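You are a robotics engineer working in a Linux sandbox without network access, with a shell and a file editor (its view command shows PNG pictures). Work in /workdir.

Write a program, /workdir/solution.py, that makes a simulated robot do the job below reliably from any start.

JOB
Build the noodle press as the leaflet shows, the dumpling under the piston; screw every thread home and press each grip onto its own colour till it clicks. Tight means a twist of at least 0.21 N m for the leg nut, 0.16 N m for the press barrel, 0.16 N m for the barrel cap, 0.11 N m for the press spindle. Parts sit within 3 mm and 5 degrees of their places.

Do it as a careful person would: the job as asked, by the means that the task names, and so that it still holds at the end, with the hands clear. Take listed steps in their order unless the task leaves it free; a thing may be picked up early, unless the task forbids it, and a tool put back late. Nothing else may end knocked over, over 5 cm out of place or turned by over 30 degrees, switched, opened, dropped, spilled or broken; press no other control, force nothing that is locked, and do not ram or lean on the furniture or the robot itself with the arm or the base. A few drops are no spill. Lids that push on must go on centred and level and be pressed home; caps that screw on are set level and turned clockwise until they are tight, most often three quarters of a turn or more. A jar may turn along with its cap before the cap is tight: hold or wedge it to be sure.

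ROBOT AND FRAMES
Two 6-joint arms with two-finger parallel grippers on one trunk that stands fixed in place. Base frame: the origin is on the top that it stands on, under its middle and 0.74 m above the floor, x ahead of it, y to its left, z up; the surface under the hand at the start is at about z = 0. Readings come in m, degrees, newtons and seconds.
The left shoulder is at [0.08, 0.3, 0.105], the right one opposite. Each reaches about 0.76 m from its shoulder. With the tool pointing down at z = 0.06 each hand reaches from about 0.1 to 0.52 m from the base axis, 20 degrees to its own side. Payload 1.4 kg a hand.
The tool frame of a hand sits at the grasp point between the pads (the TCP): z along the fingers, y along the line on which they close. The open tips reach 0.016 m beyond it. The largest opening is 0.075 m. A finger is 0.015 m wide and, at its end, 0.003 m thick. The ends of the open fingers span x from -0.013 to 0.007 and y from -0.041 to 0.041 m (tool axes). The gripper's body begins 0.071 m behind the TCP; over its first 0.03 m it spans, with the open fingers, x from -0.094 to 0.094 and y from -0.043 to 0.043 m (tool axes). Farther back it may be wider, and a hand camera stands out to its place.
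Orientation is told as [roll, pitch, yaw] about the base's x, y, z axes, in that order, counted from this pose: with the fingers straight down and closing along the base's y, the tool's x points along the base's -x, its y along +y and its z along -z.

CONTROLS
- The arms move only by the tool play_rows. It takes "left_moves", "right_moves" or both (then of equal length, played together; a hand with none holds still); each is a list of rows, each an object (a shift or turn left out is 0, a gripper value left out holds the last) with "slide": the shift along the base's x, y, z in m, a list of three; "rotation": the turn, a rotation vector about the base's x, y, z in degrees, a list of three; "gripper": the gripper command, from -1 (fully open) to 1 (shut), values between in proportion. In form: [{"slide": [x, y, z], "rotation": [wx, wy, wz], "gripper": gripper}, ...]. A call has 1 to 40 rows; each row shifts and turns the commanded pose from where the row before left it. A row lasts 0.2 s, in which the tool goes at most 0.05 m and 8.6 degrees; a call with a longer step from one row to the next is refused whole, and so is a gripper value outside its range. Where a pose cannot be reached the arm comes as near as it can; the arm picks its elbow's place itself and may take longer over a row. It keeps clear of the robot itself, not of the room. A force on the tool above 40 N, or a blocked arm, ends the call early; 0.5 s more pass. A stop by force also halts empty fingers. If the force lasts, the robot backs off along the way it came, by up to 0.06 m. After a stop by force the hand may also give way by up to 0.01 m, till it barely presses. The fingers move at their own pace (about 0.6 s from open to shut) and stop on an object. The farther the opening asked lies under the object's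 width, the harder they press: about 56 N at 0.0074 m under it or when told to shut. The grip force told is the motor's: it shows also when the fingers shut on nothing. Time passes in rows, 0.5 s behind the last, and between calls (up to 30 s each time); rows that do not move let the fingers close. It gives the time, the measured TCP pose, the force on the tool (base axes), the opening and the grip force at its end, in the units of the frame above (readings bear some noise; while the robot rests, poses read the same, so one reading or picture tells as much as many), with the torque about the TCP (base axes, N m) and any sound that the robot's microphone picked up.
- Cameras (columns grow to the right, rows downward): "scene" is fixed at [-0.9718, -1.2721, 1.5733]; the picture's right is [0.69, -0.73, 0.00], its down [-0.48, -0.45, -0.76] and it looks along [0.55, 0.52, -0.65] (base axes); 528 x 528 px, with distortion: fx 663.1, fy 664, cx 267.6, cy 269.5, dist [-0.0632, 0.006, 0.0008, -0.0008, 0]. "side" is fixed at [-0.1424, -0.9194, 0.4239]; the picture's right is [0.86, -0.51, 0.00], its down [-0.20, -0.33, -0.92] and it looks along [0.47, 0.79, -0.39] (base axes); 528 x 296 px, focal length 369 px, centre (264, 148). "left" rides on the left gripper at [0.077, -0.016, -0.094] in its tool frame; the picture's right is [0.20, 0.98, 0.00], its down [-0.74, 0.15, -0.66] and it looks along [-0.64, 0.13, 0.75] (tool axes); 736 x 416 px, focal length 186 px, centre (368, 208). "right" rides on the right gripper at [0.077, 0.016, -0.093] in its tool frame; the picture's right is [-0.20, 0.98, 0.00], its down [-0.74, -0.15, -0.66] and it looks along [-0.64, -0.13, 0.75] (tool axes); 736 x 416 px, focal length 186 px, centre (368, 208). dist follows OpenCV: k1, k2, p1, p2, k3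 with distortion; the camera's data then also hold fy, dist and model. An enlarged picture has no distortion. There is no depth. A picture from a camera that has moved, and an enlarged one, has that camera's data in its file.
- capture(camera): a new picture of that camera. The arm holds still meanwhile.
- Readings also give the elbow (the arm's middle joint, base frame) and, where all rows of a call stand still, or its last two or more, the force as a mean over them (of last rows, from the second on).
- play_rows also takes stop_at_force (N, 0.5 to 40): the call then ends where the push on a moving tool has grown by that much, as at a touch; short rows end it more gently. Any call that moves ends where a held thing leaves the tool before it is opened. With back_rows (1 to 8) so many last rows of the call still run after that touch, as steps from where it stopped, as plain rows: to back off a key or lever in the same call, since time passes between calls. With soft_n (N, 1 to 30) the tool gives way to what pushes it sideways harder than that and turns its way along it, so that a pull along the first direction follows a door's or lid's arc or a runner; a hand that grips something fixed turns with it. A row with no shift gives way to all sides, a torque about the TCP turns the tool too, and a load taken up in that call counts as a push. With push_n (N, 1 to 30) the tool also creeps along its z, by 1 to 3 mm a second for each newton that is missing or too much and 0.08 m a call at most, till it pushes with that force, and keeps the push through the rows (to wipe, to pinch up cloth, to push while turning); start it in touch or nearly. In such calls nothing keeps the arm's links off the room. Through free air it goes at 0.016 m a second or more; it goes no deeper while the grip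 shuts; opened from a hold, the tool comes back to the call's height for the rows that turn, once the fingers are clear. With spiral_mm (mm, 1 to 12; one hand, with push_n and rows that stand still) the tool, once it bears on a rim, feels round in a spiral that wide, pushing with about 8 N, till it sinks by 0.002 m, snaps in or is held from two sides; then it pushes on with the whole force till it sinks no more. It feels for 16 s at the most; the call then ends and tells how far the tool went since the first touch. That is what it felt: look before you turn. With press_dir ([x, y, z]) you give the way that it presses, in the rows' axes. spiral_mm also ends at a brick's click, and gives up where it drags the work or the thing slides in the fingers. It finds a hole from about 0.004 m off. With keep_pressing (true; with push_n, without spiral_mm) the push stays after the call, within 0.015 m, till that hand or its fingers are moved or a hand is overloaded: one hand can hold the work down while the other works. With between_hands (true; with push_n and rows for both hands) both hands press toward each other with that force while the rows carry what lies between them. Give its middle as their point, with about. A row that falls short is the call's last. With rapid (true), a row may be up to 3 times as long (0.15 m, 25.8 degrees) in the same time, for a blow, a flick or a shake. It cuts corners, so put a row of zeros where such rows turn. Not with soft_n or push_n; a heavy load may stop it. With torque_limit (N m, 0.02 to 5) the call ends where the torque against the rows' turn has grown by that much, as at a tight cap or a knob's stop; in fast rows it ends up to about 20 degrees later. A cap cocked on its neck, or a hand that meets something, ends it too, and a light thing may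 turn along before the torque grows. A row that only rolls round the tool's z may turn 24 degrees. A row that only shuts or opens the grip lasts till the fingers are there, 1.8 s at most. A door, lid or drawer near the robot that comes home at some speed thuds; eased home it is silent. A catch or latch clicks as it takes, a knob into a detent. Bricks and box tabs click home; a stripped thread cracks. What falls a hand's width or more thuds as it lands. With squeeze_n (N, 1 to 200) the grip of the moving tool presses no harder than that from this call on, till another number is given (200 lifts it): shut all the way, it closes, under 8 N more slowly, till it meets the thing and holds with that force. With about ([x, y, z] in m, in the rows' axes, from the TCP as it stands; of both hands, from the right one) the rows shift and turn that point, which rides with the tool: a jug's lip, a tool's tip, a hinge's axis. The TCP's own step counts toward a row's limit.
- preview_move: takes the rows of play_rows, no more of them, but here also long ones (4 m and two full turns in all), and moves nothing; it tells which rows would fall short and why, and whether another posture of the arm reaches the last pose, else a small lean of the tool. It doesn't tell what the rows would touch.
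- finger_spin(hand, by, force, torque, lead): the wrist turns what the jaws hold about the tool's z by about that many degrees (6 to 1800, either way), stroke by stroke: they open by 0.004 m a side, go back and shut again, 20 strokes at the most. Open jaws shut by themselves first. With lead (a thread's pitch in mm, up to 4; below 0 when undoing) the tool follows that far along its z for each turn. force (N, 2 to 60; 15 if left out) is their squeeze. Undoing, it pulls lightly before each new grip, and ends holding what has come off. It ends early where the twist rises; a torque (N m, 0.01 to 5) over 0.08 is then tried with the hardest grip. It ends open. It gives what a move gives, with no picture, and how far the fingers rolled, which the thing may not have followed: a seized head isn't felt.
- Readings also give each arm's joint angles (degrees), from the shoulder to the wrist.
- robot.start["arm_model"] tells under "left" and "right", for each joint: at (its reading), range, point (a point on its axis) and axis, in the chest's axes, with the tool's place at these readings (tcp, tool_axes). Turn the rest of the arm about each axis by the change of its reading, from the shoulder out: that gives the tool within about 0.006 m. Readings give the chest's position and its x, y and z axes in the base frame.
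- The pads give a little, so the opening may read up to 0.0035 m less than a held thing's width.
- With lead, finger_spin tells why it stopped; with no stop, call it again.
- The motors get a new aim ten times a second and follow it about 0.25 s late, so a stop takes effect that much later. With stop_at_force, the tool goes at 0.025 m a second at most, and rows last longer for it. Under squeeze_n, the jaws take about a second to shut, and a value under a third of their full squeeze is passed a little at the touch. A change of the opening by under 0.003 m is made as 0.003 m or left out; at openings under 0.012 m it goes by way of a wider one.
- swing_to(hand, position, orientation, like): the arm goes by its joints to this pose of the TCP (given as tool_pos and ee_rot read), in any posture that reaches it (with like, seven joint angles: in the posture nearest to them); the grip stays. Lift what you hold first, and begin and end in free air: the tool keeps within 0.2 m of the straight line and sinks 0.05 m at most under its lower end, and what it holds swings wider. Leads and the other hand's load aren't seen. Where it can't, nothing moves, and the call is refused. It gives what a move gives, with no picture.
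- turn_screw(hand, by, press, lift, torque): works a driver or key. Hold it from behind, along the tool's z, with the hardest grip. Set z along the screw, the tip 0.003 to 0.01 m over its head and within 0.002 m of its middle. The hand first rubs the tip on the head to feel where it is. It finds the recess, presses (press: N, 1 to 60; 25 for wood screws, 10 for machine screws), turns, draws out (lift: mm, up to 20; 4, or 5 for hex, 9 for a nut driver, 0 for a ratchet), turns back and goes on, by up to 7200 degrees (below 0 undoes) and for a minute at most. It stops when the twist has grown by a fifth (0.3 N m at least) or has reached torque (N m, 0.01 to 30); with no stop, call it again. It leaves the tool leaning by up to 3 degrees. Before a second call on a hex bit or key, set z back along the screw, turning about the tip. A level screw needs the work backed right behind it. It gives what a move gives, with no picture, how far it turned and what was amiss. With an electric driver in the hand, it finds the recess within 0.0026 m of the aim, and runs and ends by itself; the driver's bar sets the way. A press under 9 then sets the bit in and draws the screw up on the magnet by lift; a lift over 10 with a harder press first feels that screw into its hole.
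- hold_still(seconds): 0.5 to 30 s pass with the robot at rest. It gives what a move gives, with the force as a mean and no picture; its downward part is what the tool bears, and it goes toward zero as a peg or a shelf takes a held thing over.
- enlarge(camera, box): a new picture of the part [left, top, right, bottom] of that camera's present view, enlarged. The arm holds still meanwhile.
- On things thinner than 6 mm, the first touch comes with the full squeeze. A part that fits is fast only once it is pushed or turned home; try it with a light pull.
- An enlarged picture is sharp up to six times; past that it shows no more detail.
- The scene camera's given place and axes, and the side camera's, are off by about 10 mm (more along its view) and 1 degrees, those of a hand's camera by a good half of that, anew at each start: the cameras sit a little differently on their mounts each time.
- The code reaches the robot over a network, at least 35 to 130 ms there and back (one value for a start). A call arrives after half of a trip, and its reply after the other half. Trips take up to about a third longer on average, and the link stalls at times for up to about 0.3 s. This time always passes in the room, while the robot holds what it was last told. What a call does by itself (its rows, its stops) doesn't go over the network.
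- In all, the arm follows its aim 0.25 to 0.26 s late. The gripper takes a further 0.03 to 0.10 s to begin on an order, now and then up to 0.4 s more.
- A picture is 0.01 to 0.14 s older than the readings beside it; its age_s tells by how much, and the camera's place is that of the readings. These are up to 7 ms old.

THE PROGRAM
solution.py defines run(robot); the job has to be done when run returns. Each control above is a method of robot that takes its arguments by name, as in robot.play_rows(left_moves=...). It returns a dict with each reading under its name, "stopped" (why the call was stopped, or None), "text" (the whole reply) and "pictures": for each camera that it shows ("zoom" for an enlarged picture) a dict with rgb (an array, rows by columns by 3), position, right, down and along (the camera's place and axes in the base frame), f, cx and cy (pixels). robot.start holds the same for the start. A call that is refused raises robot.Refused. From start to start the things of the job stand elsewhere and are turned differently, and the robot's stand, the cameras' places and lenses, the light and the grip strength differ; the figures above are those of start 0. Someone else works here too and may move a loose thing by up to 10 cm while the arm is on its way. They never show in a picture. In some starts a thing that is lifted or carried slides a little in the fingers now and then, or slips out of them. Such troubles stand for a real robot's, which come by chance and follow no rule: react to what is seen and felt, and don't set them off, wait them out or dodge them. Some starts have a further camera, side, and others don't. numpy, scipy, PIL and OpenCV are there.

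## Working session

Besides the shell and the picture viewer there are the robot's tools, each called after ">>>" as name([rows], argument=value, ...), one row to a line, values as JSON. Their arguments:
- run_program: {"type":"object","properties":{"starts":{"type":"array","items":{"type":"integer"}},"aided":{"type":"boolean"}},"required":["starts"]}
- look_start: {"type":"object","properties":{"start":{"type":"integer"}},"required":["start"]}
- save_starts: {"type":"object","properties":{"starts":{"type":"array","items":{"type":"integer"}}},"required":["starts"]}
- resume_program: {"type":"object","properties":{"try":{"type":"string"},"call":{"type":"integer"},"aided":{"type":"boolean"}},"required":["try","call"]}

Start 0 reads:
t: 0.0
left_tool_pos: [0.3995, 0.2966, 0.1158]
left_ee_rot: [-0.5, -0.4, 0.5]
left_wrist_force: [-0.4, -0.1, 0.4]
left_ft_torque: [0.0, -0.03, -0.01]
left_finger_gap: 0.075
left_finger_force: 0.0
left_joint angles: [0.2, 24.6, 0.0, 76.6, 78.4, 89.5, 0.8]
left_elbow: [0.19, 0.299, 0.3452]
right_tool_pos: [0.399, -0.2965, 0.1306]
right_ee_rot: [0.5, -0.4, -0.5]
right_wrist_force: [-0.6, 0.1, 0.4]
right_ft_torque: [-0.01, 0.02, 0.01]
right_finger_gap: 0.075
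right_finger_force: 0.1
right_joint angles: [0.3, 24.8, 0.0, 72.9, 81.9, 89.5, 0.7]
right_elbow: [0.1909, -0.2989, 0.345]
chest position: [0.0001, -0.0, 0.1051]
chest axes: [[1.0, 0.0, 0.0], [0.0, 1.0, 0.0], [0.0, 0.0, 1.0]]
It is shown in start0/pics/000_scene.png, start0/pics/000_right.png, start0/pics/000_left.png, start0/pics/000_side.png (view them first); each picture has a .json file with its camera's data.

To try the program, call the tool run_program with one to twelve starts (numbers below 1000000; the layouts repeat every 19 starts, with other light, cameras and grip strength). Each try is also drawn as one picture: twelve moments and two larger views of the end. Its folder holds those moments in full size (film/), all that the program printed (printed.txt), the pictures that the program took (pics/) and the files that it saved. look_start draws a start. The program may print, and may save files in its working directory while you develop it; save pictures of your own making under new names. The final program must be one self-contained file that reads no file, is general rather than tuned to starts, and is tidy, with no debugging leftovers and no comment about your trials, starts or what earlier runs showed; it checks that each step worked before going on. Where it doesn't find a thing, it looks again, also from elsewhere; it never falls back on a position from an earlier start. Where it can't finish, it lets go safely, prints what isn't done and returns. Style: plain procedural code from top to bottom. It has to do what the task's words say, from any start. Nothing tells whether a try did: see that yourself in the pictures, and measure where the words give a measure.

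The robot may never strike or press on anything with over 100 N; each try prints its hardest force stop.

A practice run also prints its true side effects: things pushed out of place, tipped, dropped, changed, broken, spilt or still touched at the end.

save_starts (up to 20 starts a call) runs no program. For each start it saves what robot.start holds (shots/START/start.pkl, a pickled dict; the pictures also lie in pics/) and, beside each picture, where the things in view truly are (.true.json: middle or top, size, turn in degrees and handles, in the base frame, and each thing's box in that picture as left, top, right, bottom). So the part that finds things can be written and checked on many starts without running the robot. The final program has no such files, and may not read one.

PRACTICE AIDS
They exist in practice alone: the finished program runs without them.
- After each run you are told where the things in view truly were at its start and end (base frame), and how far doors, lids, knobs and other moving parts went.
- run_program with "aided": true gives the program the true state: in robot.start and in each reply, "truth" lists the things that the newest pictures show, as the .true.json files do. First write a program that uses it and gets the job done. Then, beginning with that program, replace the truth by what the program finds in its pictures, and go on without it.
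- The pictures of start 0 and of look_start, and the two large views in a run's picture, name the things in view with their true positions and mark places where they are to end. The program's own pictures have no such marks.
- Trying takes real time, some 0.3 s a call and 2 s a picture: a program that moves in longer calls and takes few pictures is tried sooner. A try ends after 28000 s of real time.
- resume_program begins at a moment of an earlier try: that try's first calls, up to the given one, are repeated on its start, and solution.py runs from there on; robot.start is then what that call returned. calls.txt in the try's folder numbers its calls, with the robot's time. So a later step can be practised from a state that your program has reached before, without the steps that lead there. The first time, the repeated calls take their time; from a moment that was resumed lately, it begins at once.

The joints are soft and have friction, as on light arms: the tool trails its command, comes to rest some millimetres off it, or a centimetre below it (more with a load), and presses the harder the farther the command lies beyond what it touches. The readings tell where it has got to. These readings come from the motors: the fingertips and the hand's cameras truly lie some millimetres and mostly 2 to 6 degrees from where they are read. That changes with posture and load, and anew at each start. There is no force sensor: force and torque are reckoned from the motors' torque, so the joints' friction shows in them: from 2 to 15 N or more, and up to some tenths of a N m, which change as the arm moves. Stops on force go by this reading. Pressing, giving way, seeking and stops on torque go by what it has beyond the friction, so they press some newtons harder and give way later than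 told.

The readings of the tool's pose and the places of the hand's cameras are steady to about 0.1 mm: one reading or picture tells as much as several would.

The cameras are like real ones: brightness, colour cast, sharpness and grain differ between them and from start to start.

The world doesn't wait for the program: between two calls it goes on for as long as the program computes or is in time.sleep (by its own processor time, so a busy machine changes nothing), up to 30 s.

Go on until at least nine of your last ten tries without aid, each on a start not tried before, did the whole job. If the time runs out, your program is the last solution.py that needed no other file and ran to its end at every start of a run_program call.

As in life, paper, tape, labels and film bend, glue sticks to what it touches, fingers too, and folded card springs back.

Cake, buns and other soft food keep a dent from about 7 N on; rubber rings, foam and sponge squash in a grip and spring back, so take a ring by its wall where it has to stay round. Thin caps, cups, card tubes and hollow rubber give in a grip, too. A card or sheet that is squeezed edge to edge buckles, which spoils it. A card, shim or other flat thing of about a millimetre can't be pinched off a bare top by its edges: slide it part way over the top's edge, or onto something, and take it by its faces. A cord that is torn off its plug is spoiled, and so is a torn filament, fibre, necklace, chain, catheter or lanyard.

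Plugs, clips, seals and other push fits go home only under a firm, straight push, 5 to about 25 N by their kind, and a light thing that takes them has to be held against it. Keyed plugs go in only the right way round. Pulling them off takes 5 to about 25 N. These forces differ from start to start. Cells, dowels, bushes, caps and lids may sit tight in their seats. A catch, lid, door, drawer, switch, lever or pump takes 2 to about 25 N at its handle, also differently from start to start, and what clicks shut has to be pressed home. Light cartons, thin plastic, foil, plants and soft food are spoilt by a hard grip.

```bash
cd /workdir; ls -laR . | head -50; for f in start0/pics/*.json; do echo $f; cat $f; echo; done; nproc; free -g; python3 -V
```

```text
.:
total 16
drwxr-xr-x  4 agent agent 4096 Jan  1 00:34 .
drwxr-xr-x 22 root  root  4096 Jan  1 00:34 ..
drwxr-xr-x  2 agent agent 4096 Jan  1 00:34 pics
drwxr-xr-x  3 agent agent 4096 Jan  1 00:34 start0

./pics:
total 8
drwxr-xr-x 2 agent agent 4096 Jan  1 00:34 .
drwxr-xr-x 4 agent agent 4096 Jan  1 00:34 ..

./start0:
total 12
drwxr-xr-x 3 agent agent 4096 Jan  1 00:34 .
drwxr-xr-x 4 agent agent 4096 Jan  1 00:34 ..
drwxr-xr-x 2 agent agent 4096 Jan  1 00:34 pics

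./start0/pics:
total 1316
drwxr-xr-x 2 agent agent   4096 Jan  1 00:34 .
drwxr-xr-x 3 agent agent   4096 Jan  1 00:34 ..
-rw-r--r-- 1 agent agent    197 Jan  1  1970 000_left.json
-rw-r--r-- 1 agent agent 347547 Jan  1  1970 000_left.png
-rw-r--r-- 1 agent agent    198 Jan  1  1970 000_right.json
-rw-r--r-- 1 agent agent 411419 Jan  1  1970 000_right.png
-rw-r--r-- 1 agent agent    278 Jan  1  1970 000_scene.json
-rw-r--r-- 1 agent agent 333718 Jan  1  1970 000_scene.png
-rw-r--r-- 1 agent agent    198 Jan  1  1970 000_side.json
-rw-r--r-- 1 agent agent 225244 Jan  1  1970 000_side.png
start0/pics/000_left.json
{"position": [0.3214, 0.2798, 0.2076], "right": [-0.2125, 0.9771, -0.0096], "down": [0.7327, 0.1659, 0.66], "along": [0.6464, 0.1333, -0.7512], "f": 186.0, "cx": 368.0, "cy": 208.0, "age_s": 0.013}
start0/pics/000_right.json
{"position": [0.322, -0.2813, 0.2235], "right": [0.2102, 0.9776, 0.0098], "down": [0.733, -0.1642, 0.6601], "along": [0.6469, -0.1316, -0.7511], "f": 186.0, "cx": 368.0, "cy": 208.0, "age_s": 0.039}
start0/pics/000_scene.json
{"position": [-0.9718, -1.2721, 1.5733], "right": [0.6854, -0.7282, 0.0], "down": [-0.4752, -0.4473, -0.7577], "along": [0.5517, 0.5193, -0.6526], "f": 663.1, "cx": 267.6, "cy": 269.5, "fy": 664.0, "dist": [-0.0632, 0.006, 0.0008, -0.0008, 0], "model": "radial", "age_s": 0.089}
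start0/pics/000_side.json
{"position": [-0.1424, -0.9194, 0.4239], "right": [0.8582, -0.5133, 0.0], "down": [-0.1989, -0.3325, -0.9219], "along": [0.4732, 0.7912, -0.3874], "f": 368.7, "cx": 264.0, "cy": 148.0, "age_s": 0.1}
2
               total        used        free      shared  buff/cache   available
Mem:               3           0           3           0           0           3
Swap:              0           0           0
Python 3.13.15
```

View /workdir/start0/pics/000_scene.png

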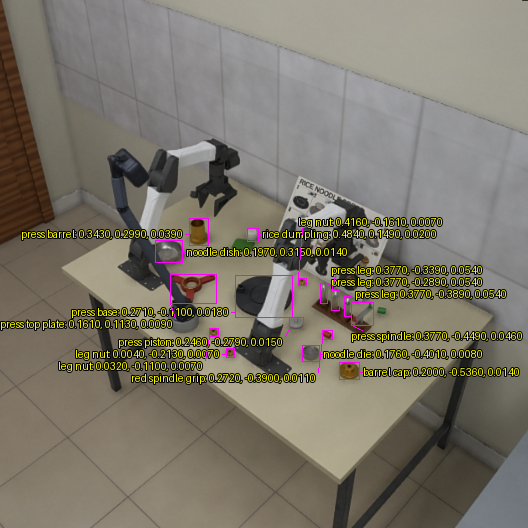

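View /workdir/start0/pics/000_right.png

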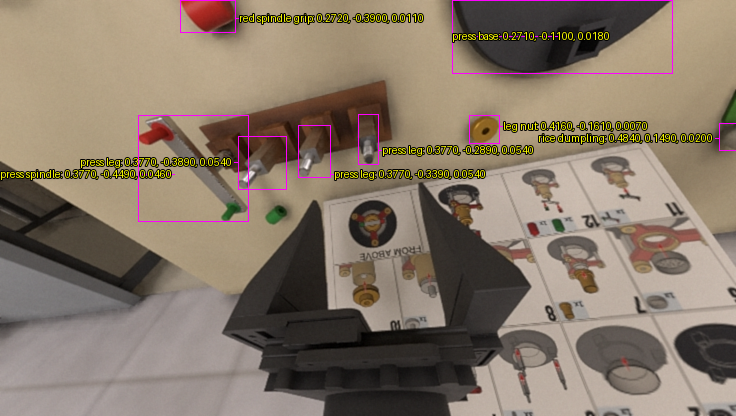

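View /workdir/start0/pics/000_left.png

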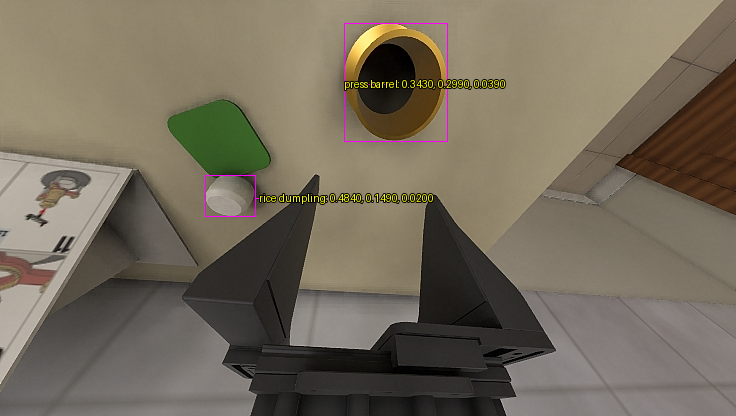

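View /workdir/start0/pics/000_side.png

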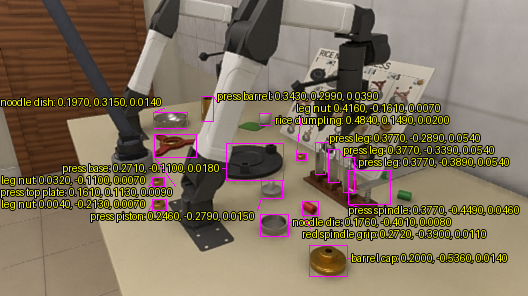

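>>> save_starts(starts=[0,1,2,3,4,5,6,7,8,9,10,11,12,13,14,15,16,17,18])

```text
shots/0: start.pkl, pics/000_scene.true.json, pics/000_right.true.json, pics/000_left.true.json, pics/000_side.true.json
shots/1: start.pkl, pics/000_scene.true.json, pics/000_right.true.json, pics/000_left.true.json, pics/000_side.true.json
shots/2: start.pkl, pics/000_scene.true.json, pics/000_right.true.json, pics/000_left.true.json, pics/000_side.true.json
shots/3: start.pkl, pics/000_scene.true.json, pics/000_right.true.json, pics/000_left.true.json, pics/000_side.true.json
shots/4: start.pkl, pics/000_scene.true.json, pics/000_right.true.json, pics/000_left.true.json, pics/000_side.true.json
shots/5: start.pkl, pics/000_scene.true.json, pics/000_right.true.json, pics/000_left.true.json, pics/000_side.true.json
shots/6: start.pkl, pics/000_scene.true.json, pics/000_right.true.json, pics/000_left.true.json, pics/000_side.true.json
shots/7: start.pkl, pics/000_scene.true.json, pics/000_right.true.json, pics/000_left.true.json, pics/000_side.true.json
shots/8: start.pkl, pics/000_scene.true.json, pics/000_right.true.json, pics/000_left.true.json, pics/000_side.true.json
shots/9: start.pkl, pics/000_scene.true.json, pics/000_right.true.json, pics/000_left.true.json, pics/000_side.true.json
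shots/10: start.pkl, pics/000_scene.true.json, pics/000_right.true.json, pics/000_left.true.json, pics/000_side.true.json
shots/11: start.pkl, pics/000_scene.true.json, pics/000_right.true.json, pics/000_left.true.json, pics/000_side.true.json
shots/12: start.pkl, pics/000_scene.true.json, pics/000_right.true.json, pics/000_left.true.json, pics/000_side.true.json
shots/13: start.pkl, pics/000_scene.true.json, pics/000_right.true.json, pics/000_left.true.json, pics/000_side.true.json
shots/14: start.pkl, pics/000_scene.true.json, pics/000_right.true.json, pics/000_left.true.json, pics/000_side.true.json
shots/15: start.pkl, pics/000_scene.true.json, pics/000_right.true.json, pics/000_left.true.json, pics/000_side.true.json
shots/16: start.pkl, pics/000_scene.true.json, pics/000_right.true.json, pics/000_left.true.json, pics/000_side.true.json
shots/17: start.pkl, pics/000_scene.true.json, pics/000_right.true.json, pics/000_left.true.json, pics/000_side.true.json
shots/18: start.pkl, pics/000_scene.true.json, pics/000_right.true.json, pics/000_left.true.json, pics/000_side.true.json
```

```bash
cd /workdir; ls -R shots/0; cat shots/0/pics/000_scene.true.json; echo; python3 -c "
import pickle,pprint
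s=pickle.load(open('shots/0/start.pkl','rb'))
for k,v in s.items():
    if k=='pictures':
        for c,p in v.items(): print(c,{a:(b.shape if hasattr(b,'shape') else b) for a,b in p.items()})
    else: print(k, ':', v)
"; pip list 2>/dev/null
```

```text
shots/0:
pics
start.pkl

shots/0/pics:
000_left.json
000_left.png
000_left.true.json
000_right.json
000_right.png
000_right.true.json
000_scene.json
000_scene.png
000_scene.true.json
000_side.json
000_side.png
000_side.true.json
{"time_s": 0.0, "things": [{"name": "press base", "centre": [0.271, -0.11, 0.018], "size": [0.2, 0.2, 0.036], "yaw": -90.0, "tilt": 0, "foot_top_z": [0.0, 0.036], "box": [235, 275, 292, 317]}, {"name": "noodle dish", "centre": [0.197, 0.315, 0.014], "size": [0.113, 0.11, 0.029], "yaw": 89.0, "tilt": 0, "foot_top_z": [0.0, 0.029], "box": [155, 240, 182, 262]}, {"name": "press leg", "centre": [0.377, -0.289, 0.054], "size": [0.014, 0.014, 0.096], "yaw": -90.0, "tilt": 0, "foot_top_z": [0.006, 0.102], "box": [320, 283, 327, 303]}, {"name": "press leg", "centre": [0.377, -0.339, 0.054], "size": [0.014, 0.014, 0.096], "yaw": -90.0, "tilt": 0, "foot_top_z": [0.006, 0.102], "box": [331, 290, 339, 310]}, {"name": "press leg", "centre": [0.377, -0.389, 0.054], "size": [0.014, 0.014, 0.096], "yaw": -90.0, "tilt": 0, "foot_top_z": [0.006, 0.102], "box": [344, 296, 351, 316]}, {"name": "press top plate", "centre": [0.161, 0.113, 0.009], "size": [0.164, 0.146, 0.017], "yaw": -107.0, "tilt": 0, "foot_top_z": [0.0, 0.017], "box": [170, 274, 216, 303]}, {"name": "noodle die", "centre": [0.176, -0.401, 0.008], "size": [0.054, 0.054, 0.015], "yaw": -166.0, "tilt": 0, "foot_top_z": [0.0, 0.015], "box": [302, 345, 319, 361]}, {"name": "rice dumpling", "centre": [0.484, 0.149, 0.02], "size": [0.042, 0.042, 0.036],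 "yaw": 95.0, "tilt": 8, "foot_top_z": [-0.002, 0.042], "box": [247, 228, 258, 241]}, {"name": "press piston", "centre": [0.246, -0.279, 0.015], "size": [0.048, 0.048, 0.03], "yaw": -157.0, "tilt": 0, "foot_top_z": [0.0, 0.03], "box": [289, 317, 303, 329]}, {"name": "leg nut", "centre": [0.416, -0.161, 0.007], "size": [0.028, 0.028, 0.014], "yaw": 70.0, "tilt": 0, "foot_top_z": [0.0, 0.014], "box": [298, 278, 306, 285]}, {"name": "leg nut", "centre": [0.004, -0.213, 0.007], "size": [0.028, 0.028, 0.014], "yaw": 132.0, "tilt": 0, "foot_top_z": [0.0, 0.014], "box": [226, 348, 234, 357]}, {"name": "leg nut", "centre": [0.032, -0.11, 0.007], "size": [0.028, 0.028, 0.014], "yaw": -141.0, "tilt": 0, "foot_top_z": [0.0, 0.014], "box": [209, 328, 218, 336]}, {"name": "press barrel", "centre": [0.343, 0.299, 0.039], "size": [0.072, 0.072, 0.078], "yaw": 100.0, "tilt": 0, "foot_top_z": [0.0, 0.078], "box": [189, 218, 208, 245]}, {"name": "barrel cap", "centre": [0.2, -0.536, 0.014], "size": [0.062, 0.062, 0.027], "yaw": -172.0, "tilt": 0, "foot_top_z": [0.0, 0.027], "box": [339, 362, 359, 379]}, {"name": "press spindle", "centre": [0.377, -0.449, 0.046], "size": [0.104, 0.016, 0.079], "yaw": 0.0, "tilt": 0, "foot_top_z": [0.006, 0.085], "box": [351, 302, 373, 325]}, {"name": "red spindle grip", "centre": [0.272, -0.39, 0.011], "size": [0.021, 0.021, 0.028], "yaw": -85.0, "tilt": 90, "foot_top_z": [0.0, 0.021], "box": [322, 330, 332, 339]}]}
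stopped : None
text : t: 0.0
left_tool_pos: [0.3995, 0.2966, 0.1158]
left_ee_rot: [-0.5, -0.4, 0.5]
left_wrist_force: [-0.4, -0.1, 0.4]
left_ft_torque: [0.0, -0.03, -0.01]
left_finger_gap: 0.075
left_finger_force: 0.0
left_joint angles: [0.2, 24.6, 0.0, 76.6, 78.4, 89.5, 0.8]
left_elbow: [0.19, 0.299, 0.3452]
right_tool_pos: [0.399, -0.2965, 0.1306]
right_ee_rot: [0.5, -0.4, -0.5]
right_wrist_force: [-0.6, 0.1, 0.4]
right_ft_torque: [-0.01, 0.02, 0.01]
right_finger_gap: 0.075
right_finger_force: 0.1
right_joint angles: [0.3, 24.8, 0.0, 72.9, 81.9, 89.5, 0.7]
right_elbow: [0.1909, -0.2989, 0.345]
chest position: [0.0001, -0.0, 0.1051]
chest axes: [[1.0, 0.0, 0.0], [0.0, 1.0, 0.0], [0.0, 0.0, 1.0]]
t : 0.0
left_tool_pos : [0.3995, 0.2966, 0.1158]
left_ee_rot : [-0.5, -0.4, 0.5]
left_wrist_force : [-0.4, -0.1, 0.4]
left_ft_torque : [0.0, -0.03, -0.01]
left_finger_gap : 0.075
left_finger_force : 0.0
left_joint angles : [0.2, 24.6, 0.0, 76.6, 78.4, 89.5, 0.8]
left_elbow : [0.19, 0.299, 0.3452]
right_tool_pos : [0.399, -0.2965, 0.1306]
right_ee_rot : [0.5, -0.4, -0.5]
right_wrist_force : [-0.6, 0.1, 0.4]
right_ft_torque : [-0.01, 0.02, 0.01]
right_finger_gap : 0.075
right_finger_force : 0.1
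right_joint angles : [0.3, 24.8, 0.0, 72.9, 81.9, 89.5, 0.7]
right_elbow : [0.1909, -0.2989, 0.345]
chest position : [0.0001, -0.0, 0.1051]
chest axes : [[1.0, 0.0, 0.0], [0.0, 1.0, 0.0], [0.0, 0.0, 1.0]]
scene {'position': (3,), 'right': (3,), 'down': (3,), 'along': (3,), 'f': 663.1, 'cx': 267.6, 'cy': 269.5, 'fy': 664.0, 'dist': (5,), 'model': 'radial', 'age_s': 0.089, 'rgb': (528, 528, 3)}
right {'position': (3,), 'right': (3,), 'down': (3,), 'along': (3,), 'f': 186.0, 'cx': 368.0, 'cy': 208.0, 'age_s': 0.039, 'rgb': (416, 736, 3)}
left {'position': (3,), 'right': (3,), 'down': (3,), 'along': (3,), 'f': 186.0, 'cx': 368.0, 'cy': 208.0, 'age_s': 0.013, 'rgb': (416, 736, 3)}
side {'position': (3,), 'right': (3,), 'down': (3,), 'along': (3,), 'f': 368.7, 'cx': 264.0, 'cy': 148.0, 'age_s': 0.1, 'rgb': (296, 528, 3)}
arm_model : {'left': {'at': [0.22, 24.6, 0.0, 76.6, 78.43, 89.49, 0.76], 'range': [[-148.0, 173.0], [-88.0, 118.0], [0.0, 0.0], [2.0, 175.0], [-88.0, 88.0], [2.0, 178.0], [-118.0, 118.0]], 'point': [[0.06, 0.3, -0.0409], [0.08, 0.2999, 0.0], [0.08, 0.2999, 0.0], [0.1899, 0.2995, 0.2401], [0.4419, 0.2985, 0.2514], [0.4819, 0.2984, 0.1776], [0.4426, 0.2982, 0.1421]], 'axis': [[0.0, 0.0, -1.0], [0.0039, 1.0, 0.0], [0.0, 0.0, 0.0], [0.0039, 1.0, 0.0], [0.0039, 1.0, 0.0], [1.0, -0.0039, 0.0064], [-0.0064, 0.009, 0.9999]], 'slides': [False, False, False, False, False, False, False], 'tcp': [0.3994, 0.2966, 0.0108], 'tool_axes': [[-0.9999, -0.0094, -0.0063], [-0.0093, 0.9999, -0.0091], [0.0064, -0.009, -0.9999]]}, 'right': {'at': [0.27, 24.81, 0.0, 72.93, 81.85, 89.54, 0.73], 'range': [[-148.0, 173.0], [-88.0, 118.0], [0.0, 0.0], [2.0, 175.0], [-88.0, 88.0], [2.0, 178.0], [-118.0, 118.0]], 'point': [[0.06, -0.3, -0.0409], [0.08, -0.2999, 0.0], [0.08, -0.2999, 0.0], [0.1908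, -0.2994, 0.2397], [0.4416, -0.2982, 0.2661], [0.4817, -0.298, 0.1924], [0.4424, -0.2979, 0.1568]], 'axis': [[0.0, 0.0, 1.0], [-0.0047, 1.0, 0.0], [0.0, 0.0, 0.0], [-0.0047, 1.0, 0.0], [-0.0047, 1.0, 0.0], [-1.0, -0.0047, -0.0069], [0.0069, 0.008, -0.9999]], 'slides': [False, False, False, False, False, False, False], 'tcp': [0.3993, -0.2965, 0.0255], 'tool_axes': [[-0.9999, 0.0082, -0.0068], [0.0081, 0.9999, 0.0081], [0.0069, 0.008, -0.9999]]}}
```

```bash
cd /workdir; cat > solution.py <<'EOF'
import numpy as np
from PIL import Image
def run(robot):
    print(robot.start.keys())
    print([m for m in dir(robot) if not m.startswith('_')])
    for t in robot.start.get('truth', []): print(t)
    for cam, box in [('scene',[275,170,400,295]),('scene',[150,200,290,340]),('scene',[270,260,400,390]),('side',[290,30,440,180]),('right',[320,150,530,350]),('right',[500,140,736,416])]:
        r = robot.enlarge(camera=cam, box=box)
        print(r['text'])
        print({k:{a:(b.shape if hasattr(b,'shape') and b.size>5 else b) for a,b in p.items()} for k,p in r['pictures'].items()})
EOF
```

```text
(no output)
```

>>> run_program(starts=[0], aided=true)

```text
start 0: the program ran to its end; ended at 1 s after 6 calls; force stops 0; side effects: none; picture: runs/002_start0/film.png
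truly, at the start (base frame, m): press base middle [0.271, -0.11, 0.018], turned -90.0 degrees; noodle dish middle [0.197, 0.315, 0.014], turned 89.0 degrees; press leg middle [0.377, -0.289, 0.054], turned -90.0 degrees; press leg middle [0.377, -0.339, 0.054], turned -90.0 degrees; press leg middle [0.377, -0.389, 0.054], turned -90.0 degrees; press top plate middle [0.161, 0.113, 0.009], turned -107.0 degrees; noodle die middle [0.176, -0.401, 0.008], turned -166.0 degrees; rice dumpling middle [0.484, 0.149, 0.02], turned 95.0 degrees; press piston middle [0.246, -0.279, 0.015], turned -157.0 degrees; leg nut middle [0.416, -0.161, 0.007], turned 70.0 degrees; leg nut middle [0.004, -0.213, 0.007], turned 132.0 degrees; leg nut middle [0.032, -0.11, 0.007], turned -141.0 degrees; press barrel middle [0.343, 0.299, 0.039], turned 100.0 degrees; barrel cap middle [0.2, -0.536, 0.014], turned -172.0 degrees; press spindle middle [0.377, -0.449, 0.046], turned 0.0 degrees; red spindle grip middle [0.272, -0.39, 0.011], turned -85.0 degrees
truly, at the end (base frame, m): press base middle [0.271, -0.11, 0.018], turned -90.0 degrees; noodle dish middle [0.197, 0.315, 0.014], turned 89.0 degrees; press leg middle [0.377, -0.289, 0.054], turned -90.0 degrees; press leg middle [0.377, -0.339, 0.054], turned -90.0 degrees; press leg middle [0.377, -0.389, 0.054], turned -90.0 degrees; press top plate middle [0.161, 0.113, 0.009], turned -107.0 degrees; noodle die middle [0.176, -0.401, 0.008], turned -166.0 degrees; rice dumpling middle [0.484, 0.149, 0.02], turned 95.0 degrees; press piston middle [0.246, -0.279, 0.015], turned -157.0 degrees; leg nut middle [0.416, -0.161, 0.007], turned 70.0 degrees; leg nut middle [0.004, -0.213, 0.007], turned 132.0 degrees; leg nut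 middle [0.032, -0.11, 0.007], turned -141.0 degrees; press barrel middle [0.343, 0.299, 0.039], turned 100.0 degrees; barrel cap middle [0.2, -0.536, 0.014], turned -172.0 degrees; press spindle middle [0.377, -0.449, 0.046], turned 0.0 degrees; red spindle grip middle [0.272, -0.39, 0.011], turned -85.0 degrees
1.0, 'tilt': 0, 'foot_top_z': [0.0, 0.014]}
{'name': 'press barrel', 'centre': [0.343, 0.299, 0.039], 'size': [0.072, 0.072, 0.078], 'yaw': 100.0, 'tilt': 0, 'foot_top_z': [0.0, 0.078]}
{'name': 'barrel cap', 'centre': [0.2, -0.536, 0.014], 'size': [0.062, 0.062, 0.027], 'yaw': -172.0, 'tilt': 0, 'foot_top_z': [0.0, 0.027]}
{'name': 'press spindle', 'centre': [0.377, -0.449, 0.046], 'size': [0.104, 0.016, 0.079], 'yaw': 0.0, 'tilt': 0, 'foot_top_z': [0.006, 0.085]}
{'name': 'red spindle grip', 'centre': [0.272, -0.39, 0.011], 'size': [0.021, 0.021, 0.028], 'yaw': -85.0, 'tilt': 90, 'foot_top_z': [0.0, 0.021]}
4.20 times; it has an f, cx and cy of its own
{'zoom': {'position': array([-0.9718, -1.2721,  1.5733]), 'right': array([ 0.6854, -0.7282,  0.    ]), 'down': array([-0.4752, -0.4473, -0.7577]), 'along': array([ 0.5517,  0.5193, -0.6526]), 'f': 2786.2, 'cx': -31.1, 'cy': 420.0, 'age_s': 0.046, 'rgb': (528, 528, 3)}}
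3.76 times; it has an f, cx and cy of its own
{'zoom': {'position': array([-0.9718, -1.2721,  1.5733]), 'right': array([ 0.6854, -0.7282,  0.    ]), 'down': array([-0.4752, -0.4473, -0.7577]), 'along': array([ 0.5517,  0.5193, -0.6526]), 'f': 2496.3, 'cx': 443.6, 'cy': 262.1, 'age_s': 0.06, 'rgb': (528, 528, 3)}}
4.04 times; it has an f, cx and cy of its own
{'zoom': {'position': array([-0.9718, -1.2721,  1.5733]), 'right': array([ 0.6854, -0.7282,  0.    ]), 'down': array([-0.4752, -0.4473, -0.7577]), 'along': array([ 0.5517,  0.5193, -0.6526]), 'f': 2680.7, 'cx': -9.9, 'cy': 38.9, 'age_s': 0.074, 'rgb': (528, 528, 3)}}
1.97 times; it has an f, cx and cy of its own
{'zoom': {'position': array([-0.1424, -0.9194,  0.4239]), 'right': array([ 0.8582, -0.5133,  0.    ]), 'down': array([-0.1989, -0.3325, -0.9219]), 'along': array([ 0.4732,  0.7912, -0.3874]), 'f': 727.6, 'cx': 64.7, 'cy': 232.9, 'age_s': 0.108, 'rgb': (296, 528, 3)}}
2.08 times; it has an f, cx and cy of its own
{'zoom': {'position': array([ 0.322 , -0.2811,  0.2235]), 'right': array([0.2098, 0.9777, 0.0101]), 'down': array([ 0.7329, -0.1641,  0.6602]), 'along': array([ 0.6471, -0.1311, -0.7511]), 'f': 386.9, 'cx': 249.4, 'cy': 120.6, 'age_s': 0.027, 'rgb': (416, 736, 3)}}
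1.51 times; it has an f, cx and cy of its own
{'zoom': {'position': array([ 0.322 , -0.2811,  0.2235]), 'right': array([0.2098, 0.9777, 0.0101]), 'down': array([ 0.7329, -0.1641,  0.6602]), 'along': array([ 0.6471, -0.1311, -0.7511]), 'f': 280.4, 'cx': 181.3, 'cy': 102.5, 'age_s': 0.041, 'rgb': (416, 736, 3)}}
```

```bash
cd /workdir; ls -R runs/002_start0; cat runs/002_start0/calls.txt; head -c 3000 runs/002_start0/printed.txt; pip list 2>/dev/null; python3 -c "import numpy, scipy, cv2; print(numpy.__version__, scipy.__version__, cv2.__version__)"; which gcc g++ cc
```

```text
runs/002_start0:
calls.txt
film
film.png
pics
printed.txt
solution.py

runs/002_start0/film:
00_0s.png
01_0s.png
02_0s.png
03_0s.png
04_0s.png
05_0s.png
06_1s.png
07_1s.png
08_1s.png
09_1s.png
10_1s.png
11_1s.png

runs/002_start0/pics:
000_left.json
000_left.png
000_right.json
000_right.png
000_scene.json
000_scene.png
000_side.json
000_side.png
001_zoom.json
001_zoom.png
002_zoom.json
002_zoom.png
003_zoom.json
003_zoom.png
004_zoom.json
004_zoom.png
005_zoom.json
005_zoom.png
006_zoom.json
006_zoom.png
1 0.1 s enlarge
2 0.2 s enlarge
3 0.2 s enlarge
4 0.3 s enlarge
5 0.4 s enlarge
6 0.5 s enlarge
dict_keys(['stopped', 'text', 't', 'left_tool_pos', 'left_ee_rot', 'left_wrist_force', 'left_ft_torque', 'left_finger_gap', 'left_finger_force', 'left_joint angles', 'left_elbow', 'right_tool_pos', 'right_ee_rot', 'right_wrist_force', 'right_ft_torque', 'right_finger_gap', 'right_finger_force', 'right_joint angles', 'right_elbow', 'chest position', 'chest axes', 'truth', 'pictures', 'arm_model'])
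['Refused', 'start']
{'name': 'press base', 'centre': [0.271, -0.11, 0.018], 'size': [0.2, 0.2, 0.036], 'yaw': -90.0, 'tilt': 0, 'foot_top_z': [0.0, 0.036]}
{'name': 'noodle dish', 'centre': [0.197, 0.315, 0.014], 'size': [0.113, 0.11, 0.029], 'yaw': 89.0, 'tilt': 0, 'foot_top_z': [0.0, 0.029]}
{'name': 'press leg', 'centre': [0.377, -0.289, 0.054], 'size': [0.014, 0.014, 0.096], 'yaw': -90.0, 'tilt': 0, 'foot_top_z': [0.006, 0.102]}
{'name': 'press leg', 'centre': [0.377, -0.339, 0.054], 'size': [0.014, 0.014, 0.096], 'yaw': -90.0, 'tilt': 0, 'foot_top_z': [0.006, 0.102]}
{'name': 'press leg', 'centre': [0.377, -0.389, 0.054], 'size': [0.014, 0.014, 0.096], 'yaw': -90.0, 'tilt': 0, 'foot_top_z': [0.006, 0.102]}
{'name': 'press top plate', 'centre': [0.161, 0.113, 0.009], 'size': [0.164, 0.146, 0.017], 'yaw': -107.0, 'tilt': 0, 'foot_top_z': [0.0, 0.017]}
{'name': 'noodle die', 'centre': [0.176, -0.401, 0.008], 'size': [0.054, 0.054, 0.015], 'yaw': -166.0, 'tilt': 0, 'foot_top_z': [0.0, 0.015]}
{'name': 'rice dumpling', 'centre': [0.484, 0.149, 0.02], 'size': [0.042, 0.042, 0.036], 'yaw': 95.0, 'tilt': 8, 'foot_top_z': [-0.002, 0.042]}
{'name': 'press piston', 'centre': [0.246, -0.279, 0.015], 'size': [0.048, 0.048, 0.03], 'yaw': -157.0, 'tilt': 0, 'foot_top_z': [0.0, 0.03]}
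{'name': 'leg nut', 'centre': [0.416, -0.161, 0.007], 'size': [0.028, 0.028, 0.014], 'yaw': 70.0, 'tilt': 0, 'foot_top_z': [0.0, 0.014]}
{'name': 'leg nut', 'centre': [0.004, -0.213, 0.007], 'size': [0.028, 0.028, 0.014], 'yaw': 132.0, 'tilt': 0, 'foot_top_z': [0.0, 0.014]}
{'name': 'leg nut', 'centre': [0.032, -0.11, 0.007], 'size': [0.028, 0.028, 0.014], 'yaw': -141.0, 'tilt': 0, 'foot_top_z': [0.0, 0.014]}
{'name': 'press barrel', 'centre': [0.343, 0.299, 0.039], 'size': [0.072, 0.072, 0.078], 'yaw': 100.0, 'tilt': 0, 'foot_top_z': [0.0, 0.078]}
{'name': 'barrel cap', 'centre': [0.2, -0.536, 0.014], 'size': [0.062, 0.062, 0.027], 'yaw': -172.0, 'tilt': 0, 'foot_top_z': [0.0, 0.027]}
{'name': 'press spindle', 'centre': [0.377, -0.449, 0.046], 'size': [0.104, 0.016, 0.079], 'yaw': 0.0, 'tilt': 0, 'foot_top_z': [0.006, 0.085]}
{'name': 'red spindle grip', 'centre': [0.272, -0.39, 0.011], 'size': [0.021, 0.021, 0.028], 'yaw': -85.0, 'tilt': 90, 'foot_top_z': [0.0, 0.021]}
4.20 times; it has an f, cx and cy of its own
{'zoom': {'position': array([-0.9718, -1.2721,  1.5733]), 'right': array([ 0.6854, -0.7282,  0.    ]), 'down': array([-0.4752, -0.4473, -0.7577]), 'along': array([ 0.5517,  0.5193, -0.6526]), 'f': 2786.2, 'cx': -31.1, 'cy': 420.0, 'age_s': 0.046, 'rgb': (528, 528, 3)}}
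3.2.3.5 1.16.1 4.12.0which: no gcc in (/usr/local/sbin:/usr/local/bin:/usr/sbin:/usr/bin:/sbin:/bin)
which: no g++ in (/usr/local/sbin:/usr/local/bin:/usr/sbin:/usr/bin:/sbin:/bin)
which: no cc in (/usr/local/sbin:/usr/local/bin:/usr/sbin:/usr/bin:/sbin:/bin)
```

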